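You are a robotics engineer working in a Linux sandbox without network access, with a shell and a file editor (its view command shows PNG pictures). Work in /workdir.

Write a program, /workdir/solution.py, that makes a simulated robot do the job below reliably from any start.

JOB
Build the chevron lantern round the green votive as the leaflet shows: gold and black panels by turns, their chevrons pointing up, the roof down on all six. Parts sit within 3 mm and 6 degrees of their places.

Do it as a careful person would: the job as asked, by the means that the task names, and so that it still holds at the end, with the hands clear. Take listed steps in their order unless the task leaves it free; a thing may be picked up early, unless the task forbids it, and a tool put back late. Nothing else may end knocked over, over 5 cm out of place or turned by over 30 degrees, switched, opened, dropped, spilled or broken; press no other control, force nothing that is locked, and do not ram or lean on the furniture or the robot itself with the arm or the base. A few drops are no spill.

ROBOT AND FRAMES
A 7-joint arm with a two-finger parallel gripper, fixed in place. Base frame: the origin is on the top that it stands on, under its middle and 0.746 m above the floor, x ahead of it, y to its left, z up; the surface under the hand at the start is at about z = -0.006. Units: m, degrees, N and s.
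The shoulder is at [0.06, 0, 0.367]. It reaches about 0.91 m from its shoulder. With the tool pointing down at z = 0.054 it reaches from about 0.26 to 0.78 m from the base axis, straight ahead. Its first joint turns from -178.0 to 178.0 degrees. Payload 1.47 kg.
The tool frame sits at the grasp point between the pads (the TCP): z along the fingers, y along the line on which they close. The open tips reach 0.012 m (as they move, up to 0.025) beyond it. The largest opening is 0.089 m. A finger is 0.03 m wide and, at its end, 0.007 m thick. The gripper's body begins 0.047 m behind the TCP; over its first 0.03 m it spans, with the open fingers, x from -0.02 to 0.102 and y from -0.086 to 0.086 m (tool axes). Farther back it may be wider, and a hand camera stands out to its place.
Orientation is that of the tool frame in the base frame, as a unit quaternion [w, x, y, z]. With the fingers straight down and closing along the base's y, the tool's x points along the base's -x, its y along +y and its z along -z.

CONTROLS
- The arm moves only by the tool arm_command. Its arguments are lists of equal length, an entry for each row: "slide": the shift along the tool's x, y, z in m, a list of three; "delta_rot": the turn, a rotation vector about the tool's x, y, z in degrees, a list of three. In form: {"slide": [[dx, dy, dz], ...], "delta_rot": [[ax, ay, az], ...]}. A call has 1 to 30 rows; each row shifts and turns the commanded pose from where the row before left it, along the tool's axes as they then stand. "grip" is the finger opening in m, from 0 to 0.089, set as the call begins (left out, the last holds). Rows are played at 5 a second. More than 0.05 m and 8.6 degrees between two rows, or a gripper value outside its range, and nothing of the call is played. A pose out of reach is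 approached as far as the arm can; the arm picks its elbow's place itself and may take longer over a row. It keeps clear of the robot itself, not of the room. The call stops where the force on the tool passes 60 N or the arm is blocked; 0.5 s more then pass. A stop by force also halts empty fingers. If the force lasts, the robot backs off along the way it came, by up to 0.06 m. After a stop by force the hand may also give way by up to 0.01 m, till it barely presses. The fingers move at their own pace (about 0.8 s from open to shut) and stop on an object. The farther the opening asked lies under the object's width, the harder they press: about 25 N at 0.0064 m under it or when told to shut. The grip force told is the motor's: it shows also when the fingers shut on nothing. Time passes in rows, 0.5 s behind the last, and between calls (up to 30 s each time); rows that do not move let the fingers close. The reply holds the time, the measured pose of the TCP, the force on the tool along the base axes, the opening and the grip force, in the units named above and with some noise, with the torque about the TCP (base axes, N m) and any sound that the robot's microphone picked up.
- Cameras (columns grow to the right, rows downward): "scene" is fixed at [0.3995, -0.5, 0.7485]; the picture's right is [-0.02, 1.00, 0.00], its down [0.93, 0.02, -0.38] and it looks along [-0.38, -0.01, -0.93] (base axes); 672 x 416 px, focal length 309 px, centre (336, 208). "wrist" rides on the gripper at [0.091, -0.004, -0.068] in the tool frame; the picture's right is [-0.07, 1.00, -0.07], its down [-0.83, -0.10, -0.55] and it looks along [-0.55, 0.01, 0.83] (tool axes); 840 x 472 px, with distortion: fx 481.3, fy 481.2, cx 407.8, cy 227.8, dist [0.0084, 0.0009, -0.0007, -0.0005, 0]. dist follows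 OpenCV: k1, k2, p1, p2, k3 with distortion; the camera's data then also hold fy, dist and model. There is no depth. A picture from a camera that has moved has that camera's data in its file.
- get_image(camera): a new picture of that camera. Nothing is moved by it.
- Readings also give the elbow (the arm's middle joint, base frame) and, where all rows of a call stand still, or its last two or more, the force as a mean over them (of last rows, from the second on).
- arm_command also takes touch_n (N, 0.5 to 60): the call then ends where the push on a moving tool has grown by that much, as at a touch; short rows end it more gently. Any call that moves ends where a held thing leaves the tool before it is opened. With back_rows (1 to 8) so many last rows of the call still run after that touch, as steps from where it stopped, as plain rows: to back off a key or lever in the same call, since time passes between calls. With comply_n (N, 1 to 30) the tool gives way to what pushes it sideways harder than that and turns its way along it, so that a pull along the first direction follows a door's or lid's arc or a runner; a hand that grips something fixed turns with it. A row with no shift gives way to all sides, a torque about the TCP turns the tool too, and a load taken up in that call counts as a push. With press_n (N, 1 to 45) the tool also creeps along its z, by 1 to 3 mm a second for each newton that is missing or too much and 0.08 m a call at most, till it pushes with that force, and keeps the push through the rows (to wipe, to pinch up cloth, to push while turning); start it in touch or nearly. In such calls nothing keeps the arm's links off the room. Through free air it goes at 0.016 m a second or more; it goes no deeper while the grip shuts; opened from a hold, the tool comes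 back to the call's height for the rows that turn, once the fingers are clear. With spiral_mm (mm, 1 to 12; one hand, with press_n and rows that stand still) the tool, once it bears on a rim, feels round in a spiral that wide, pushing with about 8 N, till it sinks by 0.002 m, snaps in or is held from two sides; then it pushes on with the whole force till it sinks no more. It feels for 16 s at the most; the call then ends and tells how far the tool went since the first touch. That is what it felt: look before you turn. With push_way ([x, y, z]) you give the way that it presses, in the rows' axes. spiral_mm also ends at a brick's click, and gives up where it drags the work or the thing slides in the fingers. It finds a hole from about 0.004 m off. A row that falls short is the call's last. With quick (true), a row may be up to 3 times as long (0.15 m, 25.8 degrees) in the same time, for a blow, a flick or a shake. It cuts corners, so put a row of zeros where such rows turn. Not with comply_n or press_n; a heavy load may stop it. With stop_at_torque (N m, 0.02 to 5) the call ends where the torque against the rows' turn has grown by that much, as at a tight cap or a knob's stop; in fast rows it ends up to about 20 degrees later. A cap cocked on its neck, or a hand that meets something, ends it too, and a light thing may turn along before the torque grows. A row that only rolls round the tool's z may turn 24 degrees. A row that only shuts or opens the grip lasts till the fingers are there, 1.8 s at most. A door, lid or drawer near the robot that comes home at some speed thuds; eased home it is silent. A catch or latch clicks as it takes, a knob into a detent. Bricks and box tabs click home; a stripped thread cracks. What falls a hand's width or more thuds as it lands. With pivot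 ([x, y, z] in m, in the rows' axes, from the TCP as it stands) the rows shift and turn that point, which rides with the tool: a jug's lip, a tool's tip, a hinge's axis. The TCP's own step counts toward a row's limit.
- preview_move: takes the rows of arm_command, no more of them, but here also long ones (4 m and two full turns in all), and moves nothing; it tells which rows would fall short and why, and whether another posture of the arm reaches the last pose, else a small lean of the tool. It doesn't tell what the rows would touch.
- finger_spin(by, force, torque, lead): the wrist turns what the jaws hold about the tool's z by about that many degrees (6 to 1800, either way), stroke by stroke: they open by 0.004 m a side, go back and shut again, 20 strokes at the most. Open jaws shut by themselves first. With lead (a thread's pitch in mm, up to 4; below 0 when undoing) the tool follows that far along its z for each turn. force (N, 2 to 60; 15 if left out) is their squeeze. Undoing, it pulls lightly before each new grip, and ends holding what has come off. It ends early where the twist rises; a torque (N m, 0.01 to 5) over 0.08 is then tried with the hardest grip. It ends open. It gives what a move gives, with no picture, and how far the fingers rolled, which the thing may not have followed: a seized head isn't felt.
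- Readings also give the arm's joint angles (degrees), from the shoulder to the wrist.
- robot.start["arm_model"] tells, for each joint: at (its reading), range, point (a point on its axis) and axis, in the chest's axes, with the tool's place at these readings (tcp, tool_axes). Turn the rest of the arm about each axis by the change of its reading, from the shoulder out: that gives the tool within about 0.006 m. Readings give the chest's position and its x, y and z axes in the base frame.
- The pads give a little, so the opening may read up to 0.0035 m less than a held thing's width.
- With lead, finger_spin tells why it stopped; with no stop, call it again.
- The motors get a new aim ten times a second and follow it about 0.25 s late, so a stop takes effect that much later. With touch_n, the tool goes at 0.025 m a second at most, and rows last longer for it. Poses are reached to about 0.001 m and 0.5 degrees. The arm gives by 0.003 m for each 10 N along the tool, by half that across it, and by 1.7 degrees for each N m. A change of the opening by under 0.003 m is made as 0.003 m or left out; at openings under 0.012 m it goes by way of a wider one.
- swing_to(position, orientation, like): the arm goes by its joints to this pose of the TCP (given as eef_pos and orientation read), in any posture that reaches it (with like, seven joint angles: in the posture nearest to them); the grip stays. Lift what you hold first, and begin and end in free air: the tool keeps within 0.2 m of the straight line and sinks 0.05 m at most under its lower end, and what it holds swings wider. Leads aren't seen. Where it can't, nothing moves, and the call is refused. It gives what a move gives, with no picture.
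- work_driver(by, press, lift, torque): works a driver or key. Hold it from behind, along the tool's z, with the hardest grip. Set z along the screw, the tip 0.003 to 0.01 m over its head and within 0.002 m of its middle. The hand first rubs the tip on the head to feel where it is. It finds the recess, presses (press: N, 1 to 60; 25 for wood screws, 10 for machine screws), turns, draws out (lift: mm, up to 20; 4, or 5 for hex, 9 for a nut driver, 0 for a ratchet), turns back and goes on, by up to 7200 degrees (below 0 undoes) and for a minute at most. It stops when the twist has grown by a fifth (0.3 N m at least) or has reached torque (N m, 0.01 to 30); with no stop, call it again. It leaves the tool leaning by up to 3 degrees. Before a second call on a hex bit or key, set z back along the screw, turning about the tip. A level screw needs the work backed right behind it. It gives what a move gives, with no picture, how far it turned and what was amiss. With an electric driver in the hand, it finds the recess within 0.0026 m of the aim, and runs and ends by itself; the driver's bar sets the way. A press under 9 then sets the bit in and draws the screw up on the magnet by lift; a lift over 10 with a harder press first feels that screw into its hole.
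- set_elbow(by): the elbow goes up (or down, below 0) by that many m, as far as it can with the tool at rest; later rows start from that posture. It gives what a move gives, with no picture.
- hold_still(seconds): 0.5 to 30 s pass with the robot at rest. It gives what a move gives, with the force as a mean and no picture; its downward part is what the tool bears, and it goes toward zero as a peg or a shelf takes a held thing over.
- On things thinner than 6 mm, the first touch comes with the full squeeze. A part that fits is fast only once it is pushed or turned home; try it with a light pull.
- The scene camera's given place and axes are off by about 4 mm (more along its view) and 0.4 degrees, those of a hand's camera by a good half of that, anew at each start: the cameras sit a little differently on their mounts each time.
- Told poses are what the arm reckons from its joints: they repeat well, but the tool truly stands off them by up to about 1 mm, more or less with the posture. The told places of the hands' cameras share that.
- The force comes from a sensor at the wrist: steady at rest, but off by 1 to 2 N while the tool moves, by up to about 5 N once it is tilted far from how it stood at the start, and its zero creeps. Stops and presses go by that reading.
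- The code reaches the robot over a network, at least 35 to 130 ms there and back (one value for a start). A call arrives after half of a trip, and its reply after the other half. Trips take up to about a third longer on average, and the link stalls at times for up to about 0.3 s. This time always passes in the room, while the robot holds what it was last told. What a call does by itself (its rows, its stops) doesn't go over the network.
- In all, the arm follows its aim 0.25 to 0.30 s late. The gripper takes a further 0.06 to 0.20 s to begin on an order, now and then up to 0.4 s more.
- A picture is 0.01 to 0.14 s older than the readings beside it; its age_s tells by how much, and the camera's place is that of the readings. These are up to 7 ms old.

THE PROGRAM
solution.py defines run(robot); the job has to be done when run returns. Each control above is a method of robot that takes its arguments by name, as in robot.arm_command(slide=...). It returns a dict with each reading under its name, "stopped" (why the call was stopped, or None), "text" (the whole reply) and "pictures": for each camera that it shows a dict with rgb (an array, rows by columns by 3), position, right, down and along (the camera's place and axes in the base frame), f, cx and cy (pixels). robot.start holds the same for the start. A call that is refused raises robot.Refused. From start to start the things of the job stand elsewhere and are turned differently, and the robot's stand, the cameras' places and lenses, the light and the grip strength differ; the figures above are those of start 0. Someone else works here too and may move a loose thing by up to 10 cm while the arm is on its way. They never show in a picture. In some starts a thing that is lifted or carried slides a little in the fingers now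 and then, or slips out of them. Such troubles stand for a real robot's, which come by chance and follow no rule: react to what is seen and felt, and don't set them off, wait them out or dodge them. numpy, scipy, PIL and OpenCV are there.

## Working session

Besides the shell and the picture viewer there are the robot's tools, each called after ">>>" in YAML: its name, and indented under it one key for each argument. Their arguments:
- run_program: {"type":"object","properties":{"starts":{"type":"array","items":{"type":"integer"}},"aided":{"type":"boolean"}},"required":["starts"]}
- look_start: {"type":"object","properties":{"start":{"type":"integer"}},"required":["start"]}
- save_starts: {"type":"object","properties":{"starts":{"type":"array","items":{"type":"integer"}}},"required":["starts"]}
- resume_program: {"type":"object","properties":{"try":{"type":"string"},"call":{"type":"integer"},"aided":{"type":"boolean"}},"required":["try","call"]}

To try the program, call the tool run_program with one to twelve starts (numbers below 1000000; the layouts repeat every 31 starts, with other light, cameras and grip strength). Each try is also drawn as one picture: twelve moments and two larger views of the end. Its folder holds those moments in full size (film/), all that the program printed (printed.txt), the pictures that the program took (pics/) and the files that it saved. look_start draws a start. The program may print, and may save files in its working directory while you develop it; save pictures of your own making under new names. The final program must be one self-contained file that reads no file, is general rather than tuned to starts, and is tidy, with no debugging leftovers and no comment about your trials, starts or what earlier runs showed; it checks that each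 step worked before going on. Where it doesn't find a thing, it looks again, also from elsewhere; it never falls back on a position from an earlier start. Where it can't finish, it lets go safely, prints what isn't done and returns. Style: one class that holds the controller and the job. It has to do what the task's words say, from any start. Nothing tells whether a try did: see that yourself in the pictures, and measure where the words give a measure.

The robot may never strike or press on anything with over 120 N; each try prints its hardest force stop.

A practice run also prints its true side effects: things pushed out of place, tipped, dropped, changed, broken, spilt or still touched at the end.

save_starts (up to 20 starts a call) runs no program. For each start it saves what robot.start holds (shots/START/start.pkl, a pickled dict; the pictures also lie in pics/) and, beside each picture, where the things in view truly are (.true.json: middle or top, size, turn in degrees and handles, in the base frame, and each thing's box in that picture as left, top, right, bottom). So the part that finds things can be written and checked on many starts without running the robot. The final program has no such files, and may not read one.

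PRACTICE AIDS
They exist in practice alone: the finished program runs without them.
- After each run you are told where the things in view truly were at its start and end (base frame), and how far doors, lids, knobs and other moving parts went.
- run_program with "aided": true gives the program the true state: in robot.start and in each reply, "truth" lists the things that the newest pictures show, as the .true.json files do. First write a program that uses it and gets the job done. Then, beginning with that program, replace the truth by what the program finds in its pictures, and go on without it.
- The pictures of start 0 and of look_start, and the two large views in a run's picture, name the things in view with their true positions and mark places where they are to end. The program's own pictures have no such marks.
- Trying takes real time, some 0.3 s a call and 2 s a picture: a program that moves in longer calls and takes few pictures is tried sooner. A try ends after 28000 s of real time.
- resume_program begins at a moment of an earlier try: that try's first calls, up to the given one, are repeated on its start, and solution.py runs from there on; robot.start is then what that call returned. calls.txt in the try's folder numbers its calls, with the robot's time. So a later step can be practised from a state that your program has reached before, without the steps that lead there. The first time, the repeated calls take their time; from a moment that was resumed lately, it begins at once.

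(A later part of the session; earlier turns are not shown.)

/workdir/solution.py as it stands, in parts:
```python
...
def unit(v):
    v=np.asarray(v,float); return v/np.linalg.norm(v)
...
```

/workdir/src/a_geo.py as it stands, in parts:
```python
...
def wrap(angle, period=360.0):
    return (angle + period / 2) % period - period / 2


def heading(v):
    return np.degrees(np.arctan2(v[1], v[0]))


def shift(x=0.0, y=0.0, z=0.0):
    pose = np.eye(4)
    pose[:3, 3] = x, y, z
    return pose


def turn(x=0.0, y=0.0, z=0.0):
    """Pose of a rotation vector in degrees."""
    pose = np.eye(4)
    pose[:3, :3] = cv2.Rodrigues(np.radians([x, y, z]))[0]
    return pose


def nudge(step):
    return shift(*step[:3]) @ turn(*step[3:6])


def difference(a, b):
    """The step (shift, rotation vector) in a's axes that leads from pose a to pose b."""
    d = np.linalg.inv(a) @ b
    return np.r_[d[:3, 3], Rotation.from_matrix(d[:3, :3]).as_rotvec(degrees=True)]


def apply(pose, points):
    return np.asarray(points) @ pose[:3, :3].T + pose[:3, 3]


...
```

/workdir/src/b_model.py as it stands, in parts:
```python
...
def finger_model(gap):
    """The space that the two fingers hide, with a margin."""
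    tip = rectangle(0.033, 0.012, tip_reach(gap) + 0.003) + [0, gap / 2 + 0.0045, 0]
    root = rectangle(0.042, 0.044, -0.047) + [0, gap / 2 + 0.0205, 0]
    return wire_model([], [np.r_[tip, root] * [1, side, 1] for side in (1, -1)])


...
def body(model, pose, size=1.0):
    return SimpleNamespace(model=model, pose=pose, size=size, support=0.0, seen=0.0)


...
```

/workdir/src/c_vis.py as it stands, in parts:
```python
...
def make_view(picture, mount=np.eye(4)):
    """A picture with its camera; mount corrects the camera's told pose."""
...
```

```bash
cd /workdir; cat > src/f_ctl.py <<'E'
# ---------------------------------------------------------------- controller and job

def hand_pose(position, facing, lean=0.0):
    """Fingers down with the camera looking toward facing; lean tips the fingers away from it."""
    return shift(*position) @ turn(z=facing) @ turn(y=180.0 + lean)


class LanternBuilder:
    def __init__(self, robot):
        self.robot = robot
        start = robot.start
        model, chest = start["arm_model"], shift(*start["chest position"])
        chest[:3, :3] = np.transpose(start["chest axes"])
        self.joint_points = apply(chest, model["point"])
        self.joint_axes = unit(model["axis"] @ chest[:3, :3].T)
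        self.joint_zero, self.joint_range = np.array(model["at"]), np.array(model["range"])
        self.tool_zero = chest @ shift(*model["tcp"])
        self.tool_zero[:3, :3] = Rotation.from_matrix(chest[:3, :3] @ np.transpose(model["tool_axes"])).as_matrix()
        self.shoulder = self.joint_points[0]
        self.read(start)
        self.tool[:3, :3] = self.tool_zero[:3, :3]
        self.aim = self.tool.copy()
        self.sag = np.eye(4)
        self.mount = np.eye(4)
        self.camera_on_tool = np.linalg.inv(self.tool) @ make_view(start["pictures"]["wrist"]).told

    # -- arm

    def read(self, reply):
        self.tool = shift(*reply["eef_pos"])
        self.tool[:3, :3] = Rotation.from_quat(np.roll(reply["orientation"], -1)).as_matrix()
        self.joints, self.force = np.array(reply["joint angles"]), np.array(reply["force"])
        self.gap = reply["finger_gap"]
        self.reply = reply  #DBG
        return reply["stopped"]

    def forward(self, joints):
        """Tool pose, joint points and joint axes at the given joint angles."""
        pose, points, axes = np.eye(4), [], []
        for point, axis, angle in zip(self.joint_points, self.joint_axes, joints - self.joint_zero):
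            points.append(apply(pose, point))
            axes.append(pose[:3, :3] @ axis)
            pose = pose @ shift(*point) @ turn(*axis * angle) @ shift(*-point)
        return pose @ self.tool_zero, np.array(points), np.array(axes)

    def posture(self, pose):
        """The elbow-up joint angles for a tool pose, or None where it is out of easy reach."""
        bearing = heading(pose[:3, 3] - self.shoulder)
        joints = np.array([bearing, 15, 0, 105, 0, 55, wrap(bearing - heading(pose[:3, 0]))])
        free = [0, 1, 3, 4, 5, 6]
        low = np.maximum(self.joint_range[:, 0] + 8, [-170, -90, 0, 36, -80, -90, -170])
        high = np.minimum(self.joint_range[:, 1] - 8, [170, 110, 0, 180, 80, 170, 170])
        for _ in range(30):
            now, points, axes = self.forward(joints)
            miss = (difference(now, pose).reshape(2, 3) @ now[:3, :3].T * [[1], [np.radians(0.3)]]).ravel()
            if np.linalg.norm(miss) < 3e-4:
                return joints
            slope = np.r_[np.cross(axes, now[:3, 3] - points).T, 0.3 * axes.T][:, free]
            step = np.degrees(slope.T @ np.linalg.solve(slope @ slope.T + 1e-5 * np.eye(6), miss))
            joints[free] += step * min(1.0, 20 / np.abs(step).max())
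            joints = np.clip(joints, low, high)
        return None

    def swing(self, pose):
        joints = self.posture(pose)
        quaternion = np.roll(Rotation.from_matrix(pose[:3, :3]).as_quat(), 1)
        stopped = self.read(self.robot.swing_to(
            position=pose[:3, 3].tolist(), orientation=quaternion.tolist(), like=joints.tolist()))
        self.aim, self.sag = self.tool if stopped else pose, np.eye(4)

    def move(self, *poses, speed=0.2, spin=40.0, rest=0, **options):
        """Moves in straight lines through the poses; tells why it stopped short, if it did."""
        path = [self.aim]
        for pose in poses:
            begin, step = path[-1], difference(path[-1], pose @ np.linalg.inv(self.sag))
            rows = int(max(np.linalg.norm(step[:3]) / speed, np.linalg.norm(step[3:]) / spin) * 5) + 1
            path += [begin @ nudge(step * (i + 1) / rows) for i in range(rows)]
        path += [path[-1]] * rest
        for first in range(0, len(path) - 1, 30):
            part = path[first:first + 31]
            rows = np.array([difference(a, b) for a, b in zip(part, part[1:])]).round(7)
            stopped = self.read(self.robot.arm_command(
                slide=rows[:, :3].tolist(), delta_rot=rows[:, 3:].tolist(), **options))
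            self.aim = part[-1]
            if stopped:
                passed = [a @ nudge(row * t) for a, row in zip(part, rows) for t in np.linspace(0, 1, 41)]
                self.aim = min(passed, key=lambda p: np.linalg.norm((p - self.tool) * [0.05, 0.05, 0.05, 1]))
                return stopped
        return None

    def settle(self, pose):
        """Goes to a pose in free air and trims away the arm's following error."""
        for _ in range(4):
            self.move(pose, speed=0.1, rest=1)
            self.sag = np.linalg.inv(self.aim) @ self.tool
            miss = difference(pose, self.tool)
            print('   settle',(miss*[1000,1000,1000,1,1,1]).round(2))  #DBG
            if np.linalg.norm(miss[:3]) < 0.0002 and np.linalg.norm(miss[3:]) < 0.15:
                break

    def look(self):
        """A picture from the hand camera, whose pose also tells the tool's to more digits."""
        view = make_view(self.robot.get_image(camera="wrist")["pictures"]["wrist"], self.mount)
        self.tool = view.told @ np.linalg.inv(self.camera_on_tool)
        view.hiding = [body(finger_model(self.gap), self.tool)]
        return view

E
cat > dev/e4.py <<'E'
def run(robot):
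    np.set_printoptions(suppress=True,linewidth=200)
    b=LanternBuilder(robot)
    def st(t): print(t,'t%.1f'%b.reply['time'],(difference(b.aim,b.tool)*[1000,1000,1000,1,1,1]).round(2),b.joints,b.force,b.gap,(b.reply['stopped'] or '')[:150])
    b.move(shift(z=0.12)@b.aim); st('up')
    b.swing(hand_pose([0.45,0,0.38],180)); st('swing')
    P=hand_pose([0.58,0.08,0.15],180); b.move(P); st('m')
    b.read(robot.hold_still(seconds=1)); st('hold')
    b.settle(P); st('s')
    for d in ([0.001,0,0],[0,0.02,0],[0,0.02,-0.01],[0,0,-0.01]):
        b.move(shift(*d)@P,speed=0.02); b.look(); st('small')
    for a in (90,0,-90,-130,0):
        b.move(P@turn(z=a),spin=40); st('rot %d'%a)
    for r,l,z in [(0.70,0,0.12),(0.76,15,0.12),(0.82,30,0.12),(0.86,40,0.12),(0.89,50,0.11),(0.7,50,0.2),(0.6,30,0.2),(0.5,0,0.3)]:
        P=hand_pose([r*np.cos(-.1),r*np.sin(-.1),z],174,l); q=b.posture(P); b.move(P); st('far %s'%(None if q is None else q.round()))
    b.swing(hand_pose([0.4,0,0.3],180)); st('swing')
    for r,l,z,f in [(0.3,0,0.2,180),(0.3,0,0.12,180),(0.3,0,0.06,180),(0.3,0,0.06,120),(0.3,0,0.2,120),(0.26,-10,0.06,180),(0.4,0,0.3,180)]:
        P=hand_pose([r,0,z],f,l); q=b.posture(P); b.move(P); st('near %s'%(None if q is None else q.round()))
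    b.swing(hand_pose([0.5,-0.03,0.3],180)); st('swing')
    for g in (0.089,0.06,0.04,0.02,0.0):
        b.move(hand_pose([0.45,0.0,0.04],180),grip=g,rest=3)
        b.move(hand_pose([0.45,0.0,0.0],180),speed=0.006,touch_n=2); st('touch z=%.4f'%b.tool[2,3])
    print(b.reply['text'])
    b.move(hand_pose([0.45,0.0,0.2],180))
E
cat src/[a-f]_*.py dev/e4.py > solution.py
```

```text
(no output)
```

>>> run_program:
  starts: [6]
  aided: true

```text
start 6: the program ran to its end; ended at 93 s after 49 calls; force stops 0; side effects: none; picture: runs/007_start6/film.png
truly, at the start (base frame, m): green votive middle [0.784, 0.021, 0.031], turned 116.0 degrees; gold chevron panel middle [0.416, 0.218, 0.059], turned -24.0 degrees; black chevron panel middle [0.394, 0.168, 0.059], turned -24.0 degrees; gold chevron panel middle [0.466, 0.136, 0.059], turned -24.0 degrees; black chevron panel middle [0.488, 0.185, 0.059], turned -24.0 degrees; gold chevron panel middle [0.438, 0.267, 0.059], turned -24.0 degrees; black chevron panel middle [0.51, 0.235, 0.059], turned -24.0 degrees; lantern roof middle [0.871, 0.176, 0.03], turned -72.0 degrees; lantern base middle [0.582, 0.082, 0.009], turned 16.0 degrees; panel holder middle [0.451, 0.199, 0.01], turned -24.0 degrees; lantern leaflet middle [0.548, 0.391, 0.124], turned -12.0 degrees; pump head middle [0.22, 0.121, 0.01], turned -8.0 degrees; pump stem middle [0.251, 0.31, 0.078], turned -9.0 degrees
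truly, at the end (base frame, m): green votive middle [0.784, 0.021, 0.031], turned 116.0 degrees; gold chevron panel middle [0.416, 0.218, 0.059], turned -24.0 degrees; black chevron panel middle [0.394, 0.168, 0.059], turned -24.0 degrees; gold chevron panel middle [0.466, 0.136, 0.059], turned -24.0 degrees; black chevron panel middle [0.488, 0.185, 0.059], turned -24.0 degrees; gold chevron panel middle [0.438, 0.267, 0.059], turned -24.0 degrees; black chevron panel middle [0.51, 0.235, 0.059], turned -24.0 degrees; lantern roof middle [0.871, 0.176, 0.03], turned -72.0 degrees; lantern base middle [0.582, 0.082, 0.009], turned 16.0 degrees; panel holder middle [0.451, 0.199, 0.01], turned -24.0 degrees; pump head middle [0.22, 0.121, 0.01], turned -8.0 degrees; pump stem middle [0.251, 0.31, 0.078], turned -9.0 degrees; lantern leaflet middle [0.548, 0.391, 0.124], turned -12.0 degrees; pump head middle [0.155, 0.234, 0.01], turned -33.0 degrees; pump stem middle [0.188, 0.32, 0.078], turned -9.0 degrees; pump holder middle [0.22, 0.315, 0.028], turned -9.0 degrees

near [  0. -37.   0. 172.  -0.  45.  60.] t55.4 [ 0.4   0.11  0.    0.16  0.04 -0.25] [ 16.6 -38.8 -20.6 171.3 -17.4  46.8  72.2] [ 0.3 -0.1 -0.2] 0.0888 
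near [  0.   5.   0. 173.   0.  13.  -0.] t57.6 [ 0.26  0.   -0.25  0.22 -0.1  -0.13] [ 42.7   6.1 -35.8 172.2  21.1  13.8 -14.3] [0.1 0.1 0.1] 0.0888 
near [  0. -24.   0. 145.  -0.  59.   0.] t59.8 [ 0.    0.1  -0.5   0.11 -0.23  0.23] [ 38.9 -29.2 -35.6 143.7 -18.6  62.1  16.1] [-0.1  0.2 -0.2] 0.0888 
swing t61.5 [ 0.    0.1   1.    0.11 -0.34 -0.  ] [ -4.2  -3.4   0.3 125.5   0.2  58.3  -4.1] [-0.1  0.2  0. ] 0.0888 
touch z=0.0113 t70.0 [ 0.4  -0.3  -0.01 -0.    0.   -0.  ] [ -0.7  31.5   0.4 141.8  -1.6   6.7   1.3] [0.  0.1 0.2] 0.0888 stopped in row 26: the force on the tool changed by as much as was asked; the commanded pose now lies on the row's line, as far along as the tool got
touch z=0.0201 t75.7 [ 0.4   0.2  -0.01 -0.    0.   -0.  ] [ -0.8  29.7   0.5 142.4  -1.6   7.9   1.2] [0.3 0.1 0.3] 0.0601 stopped in row 19: the force on the tool changed by as much as was asked; the commanded pose now lies on the row's line, as far along as the tool got
touch z=0.0230 t80.9 [ 0.4  0.2 -0.  -0.   0.  -0. ] [ -0.9  29.1   0.5 142.6  -1.5   8.3   1.2] [0.  0.  0.2] 0.04 stopped in row 16: the force on the tool changed by as much as was asked; the commanded pose now lies on the row's line, as far along as the tool got
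touch z=0.0241 t86.0 [ 0.1  -0.   -0.01 -0.    0.   -0.  ] [ -0.8  28.8   0.5 142.8  -1.5   8.5   1.2] [0.2 0.1 0.1] 0.02 stopped in row 15: the force on the tool changed by as much as was asked; the commanded pose now lies on the row's line, as far along as the tool got
touch z=0.0232 t91.2 [ 0.1   0.1   0.01 -0.    0.   -0.  ] [ -0.8  29.    0.5 142.7  -1.5   8.3   1.2] [0.1 0.  0.3] 0.0 stopped in row 16: the force on the tool changed by as much as was asked; the commanded pose now lies on the row's line, as far along as the tool got
time: 91.2
eef_pos: [0.4501, -0.0001, 0.0232]
orientation: [0.0, 1.0, 0.0, 0.0]
force: [0.1, 0.0, 0.3]
torque: [-0.01, 0.0, 0.0]
finger_gap: 0.0
grip_force: 22.5
joint angles: [-0.8, 29.0, 0.5, 142.7, -1.5, 8.3, 1.2]
elbow: [0.2479, -0.002, 0.598]
joints allow a turn about the tool's z of: [230.0, -230.0]
chest position: [-0.0001, -0.0, 0.3669]
chest axes: [[1.0, 0.0, 0.0], [0.0, 1.0, 0.0], [0.0, 0.0, 1.0]]
stopped in row 16: the force on the tool changed by as much as was asked; the commanded pose now lies on the row's line, as far along as the tool got
```

```bash
cd /workdir; head -36 $(ls -d runs/* | tail -1)/printed.txt | tr -s ' ' | cut -c1-220
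```

```text
up t1.4 [ 0.7 0.4 -0.2 0.01 -0.15 -0.1 ] [ -75.3 36.7 100.8 107.2 -36.4 82.4 -146.4] [0.2 0.1 0. ] 0.0888 
swing t5.1 [ 0.4 -0.4 -0.5 -0. -0.23 -0.11] [ -0.1 -16.8 0.1 125.3 0.1 71.6 -0.2] [-0.2 0.1 -0.2] 0.0888 
m t7.1 [ 0.2 0.3 0.5 -0. -0.11 -0. ] [ 5. 25.2 3.9 115.1 -2.5 39.9 10.4] [ 0.2 -0.1 -0.1] 0.0888 
hold t8.7 [-0.1 0.4 0.6 0.11 0.11 -0.11] [ 5. 25. 3.9 115.4 -2.5 39.6 10.4] [ 0.1 0.1 -0.1] 0.0888 
 settle [-0.1 0.4 0.6 0.11 0.11 -0.11]
 settle [-0.1 0.1 -0.5 0.11 0.11 -0.11]
 settle [ 0.3 -0.7 0.1 -0.46 -0.11 0.34]
 settle [ 0.1 0.5 0. 0.11 0.11 -0.11]
s t12.8 [ 0.2 0.3 0.19 -0.11 0.23 0. ] [ 4.9 25. 3.9 115.3 -2.5 39.7 10.4] [0. 0.1 0.1] 0.0888 
small t13.6 [ 0.46 -0.32 -0.03 0.09 0.2 -0.03] [ 5. 25.2 3.9 115. -2.5 39.8 10.4] [-0.1 0.1 -0.1] 0.0888 
small t15.5 [ 0.27 0.43 0.12 0.26 -0.22 -0. ] [ 6.6 25.8 4.4 114. -2.5 40.6 12.5] [-0.1 -0.2 0. ] 0.0888 
small t16.9 [ 0.13 0.65 -0.03 0.23 -0.25 0. ] [ 6.6 26.9 4.3 114.1 -2.6 39.4 12.5] [0.2 0.3 0.1] 0.0888 
small t18.8 [-0.03 0.3 -0.27 0.28 -0.21 0. ] [ 4.8 26.3 4. 115.1 -2.3 39. 10.2] [0.1 0. 0. ] 0.0888 
rot 90 t21.9 [-0. -0.1 0.4 -0.11 -0.09 0.16] [ 20.7 25.6 -12.6 115.1 9.1 40.1 92.3] [ 0. 0.3 -0.2] 0.0888 
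rot 0 t24.9 [-0.6 -0.1 0.6 0. 0.11 -0.11] [ 5.6 25.1 3.3 115.2 -2. 39.9 10.1] [-0.2 -0.5 -0.1] 0.0888 
rot -90 t27.9 [-0.1 -0.1 0.9 -0.2 -0.01 0. ] [ -9.5 26.4 19.2 115.1 -13.4 40.5 -71.9] [ 0.1 -0.1 -0.2] 0.0888 
rot -130 t29.8 [ 0.35 -0.35 0.29 -0.01 0.18 -0.2 ] [ -16.5 27.8 26.7 114.7 -18.5 41.7 -108.7] [0. 0.1 0. ] 0.0888 
rot 0 t33.8 [-0.5 -0.1 1. 0.23 0. 0.11] [ 5.7 25.1 3.2 115.2 -1.5 39.9 9.8] [0. 0.2 0. ] 0.0888 
far [-6. 47. 0. 82. 0. 50. -0.] t35.4 [ 0.89 0.24 0.29 0.22 0.1 -0.04] [-6.1 47.7 -0.4 81.8 0.7 50.6 -0.8] [0.2 0.6 0.3] 0.0888 
far [-6. 50. 0. 83. 0. 32. -0.] t36.5 [-0.04 0.57 -0.39 0.19 -0.18 0.05] [-6.2 50.3 -0.2 82.1 1. 33. -1. ] [0. 0.2 0. ] 0.0888 
far [-6. 57. 0. 78. 0. 15. -0.] t37.6 [ 1. 0.62 -0.96 -0.04 0.16 -0.05] [-6.1 56.7 -0.1 78.1 1. 15.3 -1.1] [-0.4 0.1 0.1] 0.0888 
far [-6. 64. 0. 71. 1. 5. -1.] t38.7 [-0.25 0.71 -0.31 0.31 0.13 0.13] [-6.5 64. 0.6 71.1 1.2 5.1 -1.6] [-0.9 0. -0.8] 0.0888 
far None t39.9 [-0.26 1.1 -0.04 -0.09 -0.03 -0.05] [-6.4 73.6 0.6 61.5 1.1 -4.8 -1.7] [-1.1 0. -0.6] 0.0888 
far [ -6. 32. 0. 125. -1. -28. 0.] t42.5 [ 1.09 1.05 0.32 -0.09 -0.03 -0.05] [ -8. 31.9 1.9 125.3 0.4 -26.9 -1.5] [-1.2 0. -0.5] 0.0888 
far [ -6. 14. 0. 138. 3. -1. -3.] t44.5 [-0.13 1.01 0.7 -0.17 0.28 0.03] [ -8.1 13.6 1.6 138. -0.3 -1.5 -0.4] [-0.4 0. -0.3] 0.0888 
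far [ -6. -4. 0. 126. 0. 58. -0.] t45.9 [0.38 1.07 0.99 0.24 0.33 0.31] [ -9.6 -3.8 2.8 126. 0.6 57.8 -0.8] [ 0.2 -0.1 -0.2] 0.0888 
swing t47.1 [ 0.2 0.2 0.6 -0.34 0.23 -0.11] [ -0.1 -23.8 0.2 144.8 -0.2 58.8 0.2] [-0.2 -0.2 0.3] 0.0888 
near [ 0. -37. 0. 172. -0. 45. 0.] t48.5 [ 0.6 0.7 -0.2 -0.23 0.11 -0. ] [ -0.1 -36.8 0.2 171.6 -0.1 45.1 0.1] [-0.5 0. 0. ] 0.0888 
near None t49.7 [ 0.1 0.1 0.1 -0.23 -0.11 -0. ] [ -0.3 -14.6 0.3 175.1 -0.3 19.6 0.4] [-0.1 0.1 0. ] 0.0888 
near None t50.7 [ 0.3 -0. 0.6 -0.11 -0.11 -0. ] [ 0.4 8. -1.5 172.9 -3.8 -0.8 2.8] [-0.2 0. 0.3] 0.0888 
near None t53.7 [ 0.41 -0.11 0. -0.02 -0.26 -0.25] [ 5. 8. 1.8 172.2 23.2 -0.2 43.3] [0. 0.1 0. ] 0.0888 
near [ 0. -37. 0. 172. -0. 45. 60.] t55.4 [ 0.4 0.11 0. 0.16 0.04 -0.25] [ 16.6 -38.8 -20.6 171.3 -17.4 46.8 72.2] [ 0.3 -0.1 -0.2] 0.0888 
near [ 0. 5. 0. 173. 0. 13. -0.] t57.6 [ 0.26 0. -0.25 0.22 -0.1 -0.13] [ 42.7 6.1 -35.8 172.2 21.1 13.8 -14.3] [0.1 0.1 0.1] 0.0888 
near [ 0. -24. 0. 145. -0. 59. 0.] t59.8 [ 0. 0.1 -0.5 0.11 -0.23 0.23] [ 38.9 -29.2 -35.6 143.7 -18.6 62.1 16.1] [-0.1 0.2 -0.2] 0.0888 
swing t61.5 [ 0. 0.1 1. 0.11 -0.34 -0. ] [ -4.2 -3.4 0.3 125.5 0.2 58.3 -4.1] [-0.1 0.2 0. ] 0.0888 
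touch z=0.0113 t70.0 [ 0.4 -0.3 -0.01 -0. 0. -0. ] [ -0.7 31.5 0.4 141.8 -1.6 6.7 1.3] [0. 0.1 0.2] 0.0888 stopped in row 26: the force on the tool changed by as much as was asked; the commanded pose now lies on the row'
```

```bash
cd /workdir; cat > dev/e5.py <<'E'
def run(robot):
    np.set_printoptions(suppress=True,linewidth=200,precision=2)
    b=LanternBuilder(robot); rng=np.random.default_rng(0)
    b.move(shift(z=0.12)@b.aim)
    b.swing(hand_pose([0.45,0,0.38],180))
    F=shift(z=0.11)
    err=lambda P: ((b.tool@F)[:3,3]-(P@F)[:3,3])*1000
    out=[]
    for r in (0.5,0.72):
        P=hand_pose([r,-0.03,0.14],180)
        for mode,g in (('rand',0),('rand',1),('same',0),('same',1),('slow',0.0)):
            E=[]
            for i in range(8):
                d=unit(rng.normal(size=2))*0.022 if mode!='same' else np.array([0.015,0.015])
                Q=shift(*rng.normal(size=2)*0.005)@P
                b.move(shift(*d,0.012)@Q)
                b.move(Q,speed=0.008 if mode=='slow' else 0.04); e0=err(Q)
                b.move(Q,rest=4); e1=err(Q)
                Q2=shift(z=-0.006)@Q
                b.move(shift(*-g*e1[:2]/1000)@Q2,speed=0.008,touch_n=2); E.append(np.r_[e0,e1,err(Q2)])
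            E=np.array(E); out.append('%s %s %s mean %s\n          std %s'%(r,mode,g,E.mean(0),E.std(0)))
    Q=P
    for i in range(12):
        Q=shift(y=0.0003 if i<6 else -0.0003)@Q; b.move(Q); out.append(str(err(P)))
    print('\n'.join(out))
E
cat src/[a-f]_*.py dev/e5.py > solution.py; df -h /workdir | tail -1
```

```text
/dev/vda        252G  1.6G   80G   2% /
```

>>> run_program:
  starts: [6]
  aided: true

```text
start 6: the program ran to its end; ended at 499 s after 334 calls; force stops 0; side effects: none; picture: runs/008_start6/film.png
truly, at the start (base frame, m): green votive middle [0.784, 0.021, 0.031], turned 116.0 degrees; gold chevron panel middle [0.416, 0.218, 0.059], turned -24.0 degrees; black chevron panel middle [0.394, 0.168, 0.059], turned -24.0 degrees; gold chevron panel middle [0.466, 0.136, 0.059], turned -24.0 degrees; black chevron panel middle [0.488, 0.185, 0.059], turned -24.0 degrees; gold chevron panel middle [0.438, 0.267, 0.059], turned -24.0 degrees; black chevron panel middle [0.51, 0.235, 0.059], turned -24.0 degrees; lantern roof middle [0.871, 0.176, 0.03], turned -72.0 degrees; lantern base middle [0.582, 0.082, 0.009], turned 16.0 degrees; panel holder middle [0.451, 0.199, 0.01], turned -24.0 degrees; lantern leaflet middle [0.548, 0.391, 0.124], turned -12.0 degrees; pump head middle [0.22, 0.121, 0.01], turned -8.0 degrees; pump stem middle [0.251, 0.31, 0.078], turned -9.0 degrees
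truly, at the end (base frame, m): green votive middle [0.784, 0.021, 0.031], turned 116.0 degrees; gold chevron panel middle [0.416, 0.218, 0.059], turned -24.0 degrees; black chevron panel middle [0.394, 0.168, 0.059], turned -24.0 degrees; gold chevron panel middle [0.466, 0.136, 0.059], turned -24.0 degrees; black chevron panel middle [0.488, 0.185, 0.059], turned -24.0 degrees; gold chevron panel middle [0.438, 0.267, 0.059], turned -24.0 degrees; black chevron panel middle [0.51, 0.235, 0.059], turned -24.0 degrees; lantern roof middle [0.871, 0.176, 0.03], turned -72.0 degrees; lantern base middle [0.582, 0.082, 0.009], turned 16.0 degrees; panel holder middle [0.451, 0.199, 0.01], turned -24.0 degrees
0.5 rand 0 mean [ 0.29 -0.69 -0.27  0.35 -0.68 -0.27  0.34 -0.53 -0.3 ]
          std [0.53 0.32 0.25 0.39 0.2  0.3  0.25 0.14 0.36]
0.5 rand 1 mean [ 0.97 -0.72 -0.29  1.02 -0.65 -0.17 -0.   -0.24 -0.29]
          std [0.26 0.25 0.26 0.29 0.1  0.25 0.47 0.23 0.37]
0.5 same 0 mean [-0.1  -1.14 -0.26  0.17 -1.04 -0.11  0.12 -1.05 -0.05]
          std [0.59 0.22 0.36 0.47 0.26 0.18 0.38 0.31 0.24]
0.5 same 1 mean [-1.49 -2.88 -0.22 -1.21 -2.97 -0.22 -0.13  0.14 -0.47]
          std [0.68 0.88 0.25 0.56 0.89 0.26 0.53 0.2  0.26]
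0.5 slow 0.0 mean [-1.87 -4.23 -3.8  -1.86 -4.24 -3.77 -2.07 -4.3  -3.9 ]
          std [0.77 0.43 1.65 0.75 0.53 1.72 0.8  0.51 1.82]
0.72 rand 0 mean [-1.26 -3.02 -6.67 -1.23 -3.04 -6.66 -1.43 -3.01 -6.81]
          std [0.3  0.26 0.36 0.25 0.26 0.22 0.21 0.3  0.26]
0.72 rand 1 mean [-1.99 -3.3  -6.75 -1.87 -3.24 -6.65 -0.09  0.04 -6.56]
          std [0.44 0.19 0.32 0.39 0.19 0.22 0.47 0.37 0.28]
0.72 same 0 mean [-2.64 -4.4  -6.36 -2.66 -4.17 -6.56 -2.98 -4.14 -6.74]
          std [0.52 0.38 0.19 0.5  0.47 0.22 0.56 0.43 0.27]
0.72 same 1 mean [-4.09 -5.84 -6.57 -4.09 -5.69 -6.79 -0.1  -0.07 -6.81]
          std [0.39 0.41 0.27 0.38 0.59 0.3  0.63 0.33 0.35]
0.72 slow 0.0 mean [ -3.13  -6.9  -10.56  -3.17  -6.96 -10.74  -3.38  -6.94 -10.97]
          std [0.63 0.5  1.97 0.57 0.53 1.87 0.59 0.55 1.72]
[ -2.2   -7.36 -13.7 ]
[ -2.1   -7.46 -13.7 ]
[ -1.8   -6.16 -13.7 ]
[ -1.8   -6.26 -13.8 ]
[ -1.8   -6.26 -13.8 ]
[ -1.8   -6.26 -13.8 ]
[ -1.8   -6.26 -13.8 ]
[ -1.8   -6.26 -13.8 ]
[ -1.8   -6.26 -13.8 ]
[ -1.8   -6.26 -13.8 ]
[ -2.1   -7.46 -13.7 ]
[ -2.    -7.46 -13.7 ]
```

```bash
cd /workdir; python3 - <<'E'
s=open('src/f_ctl.py').read()
a=s.index('        path = [self.aim]'); b=s.index('    def settle')
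s=s[:a]+'''        path = [self.aim]
        for pose in poses:
            begin, step = path[-1], difference(path[-1], pose)
            count = int(max(np.linalg.norm(step[:3]) / speed, np.linalg.norm(step[3:]) / spin) * 5) + 1
            path += [begin @ nudge(step * (i + 1) / count) for i in range(count)]
        path += [path[-1]] * rest
        for first in range(1, len(path), 30):
            rows, passed = [], []
            for pose in path[first:first + 30]:
                row = np.round(difference(self.aim, pose) / ROW_GRAIN) * ROW_GRAIN
                rows.append(row.round(4).tolist())
                passed += [self.aim @ nudge(row * t) for t in np.linspace(0, 1, 41)]
                self.aim = passed[-1]
            stopped = self.read(self.robot.arm_command(
                slide=[r[:3] for r in rows], delta_rot=[r[3:] for r in rows], **options))
            if stopped:
                self.aim = min(passed, key=lambda p: np.linalg.norm((p - self.tool) * [0.05, 0.05, 0.05, 1]))
                return stopped
        return None

'''+s[b:]
s=s.replace("def hand_pose","ROW_GRAIN = np.array([1e-4] * 3 + [0.1] * 3)\n\n\ndef hand_pose")
open('src/f_ctl.py','w').write(s)
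E
sed -i "s/for i in range(12):/for i in range(16):/; s/if i<6/if i<8/; s/,('slow',0.0)//" dev/e5.py
cat src/[a-f]_*.py dev/e5.py > solution.py
```

```text
(no output)
```

>>> run_program:
  starts: [6]
  aided: true

```text
start 6: the program ran to its end; ended at 366 s after 274 calls; force stops 0; side effects: none; picture: runs/009_start6/film.png
truly, at the start (base frame, m): green votive middle [0.784, 0.021, 0.031], turned 116.0 degrees; gold chevron panel middle [0.416, 0.218, 0.059], turned -24.0 degrees; black chevron panel middle [0.394, 0.168, 0.059], turned -24.0 degrees; gold chevron panel middle [0.466, 0.136, 0.059], turned -24.0 degrees; black chevron panel middle [0.488, 0.185, 0.059], turned -24.0 degrees; gold chevron panel middle [0.438, 0.267, 0.059], turned -24.0 degrees; black chevron panel middle [0.51, 0.235, 0.059], turned -24.0 degrees; lantern roof middle [0.871, 0.176, 0.03], turned -72.0 degrees; lantern base middle [0.582, 0.082, 0.009], turned 16.0 degrees; panel holder middle [0.451, 0.199, 0.01], turned -24.0 degrees; lantern leaflet middle [0.548, 0.391, 0.124], turned -12.0 degrees; pump head middle [0.22, 0.121, 0.01], turned -8.0 degrees; pump stem middle [0.251, 0.31, 0.078], turned -9.0 degrees
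truly, at the end (base frame, m): green votive middle [0.784, 0.021, 0.031], turned 116.0 degrees; gold chevron panel middle [0.416, 0.218, 0.059], turned -24.0 degrees; black chevron panel middle [0.394, 0.168, 0.059], turned -24.0 degrees; gold chevron panel middle [0.466, 0.136, 0.059], turned -24.0 degrees; black chevron panel middle [0.488, 0.185, 0.059], turned -24.0 degrees; gold chevron panel middle [0.438, 0.267, 0.059], turned -24.0 degrees; black chevron panel middle [0.51, 0.235, 0.059], turned -24.0 degrees; lantern roof middle [0.871, 0.176, 0.03], turned -72.0 degrees; lantern base middle [0.582, 0.082, 0.009], turned 16.0 degrees; panel holder middle [0.451, 0.199, 0.01], turned -24.0 degrees
0.5 rand 0 mean [-0.27 -0.15 -0.2  -0.31 -0.3  -0.14 -0.2  -0.24 -0.14]
          std [0.46 0.36 0.23 0.26 0.25 0.25 0.24 0.16 0.23]
0.5 rand 1 mean [-0.15 -0.03  0.06 -0.22 -0.16  0.09 -0.02  0.02 -0.09]
          std [0.25 0.22 0.22 0.17 0.22 0.13 0.25 0.37 0.21]
0.5 same 0 mean [-0.14 -0.1  -0.01 -0.1  -0.12 -0.05 -0.06 -0.07  0.09]
          std [0.29 0.2  0.22 0.26 0.15 0.17 0.11 0.14 0.31]
0.5 same 1 mean [-0.46 -0.11  0.04 -0.31 -0.12  0.08  0.02 -0.13 -0.05]
          std [0.18 0.33 0.22 0.15 0.28 0.22 0.32 0.49 0.25]
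0.72 rand 0 mean [-0.37 -0.14  0.16 -0.41  0.03  0.09 -0.23  0.07 -0.01]
          std [0.37 0.16 0.27 0.27 0.26 0.17 0.24 0.25 0.16]
0.72 rand 1 mean [-0.25  0.   -0.17 -0.26 -0.08 -0.1  -0.01  0.15 -0.01]
          std [0.31 0.18 0.23 0.31 0.21 0.19 0.37 0.36 0.3 ]
0.72 same 0 mean [-0.22 -0.12 -0.1  -0.16  0.14 -0.19 -0.15 -0.02 -0.25]
          std [0.21 0.5  0.3  0.19 0.23 0.18 0.15 0.14 0.24]
0.72 same 1 mean [-0.08 -0.25 -0.02 -0.    0.03 -0.11 -0.1   0.14 -0.31]
          std [0.41 0.26 0.26 0.27 0.22 0.23 0.42 0.36 0.26]
[-0.42  0.7   0.3 ]
[-0.52  0.4   0.3 ]
[-0.52  0.3   0.2 ]
[-0.12  1.4  -0.3 ]
[-0.22  1.2  -0.3 ]
[-0.12  1.2  -0.3 ]
[ 0.08  2.3  -0.2 ]
[ 0.08  2.2  -0.2 ]
[ 0.08  2.1  -0.1 ]
[ 0.08  2.2  -0.2 ]
[-0.32  1.5  -0.3 ]
[-0.22  1.6  -0.3 ]
[-0.32  1.6  -0.3 ]
[-0.72  0.4  -0.2 ]
[-0.62  0.6  -0.1 ]
[-0.72  0.6  -0.1 ]
```

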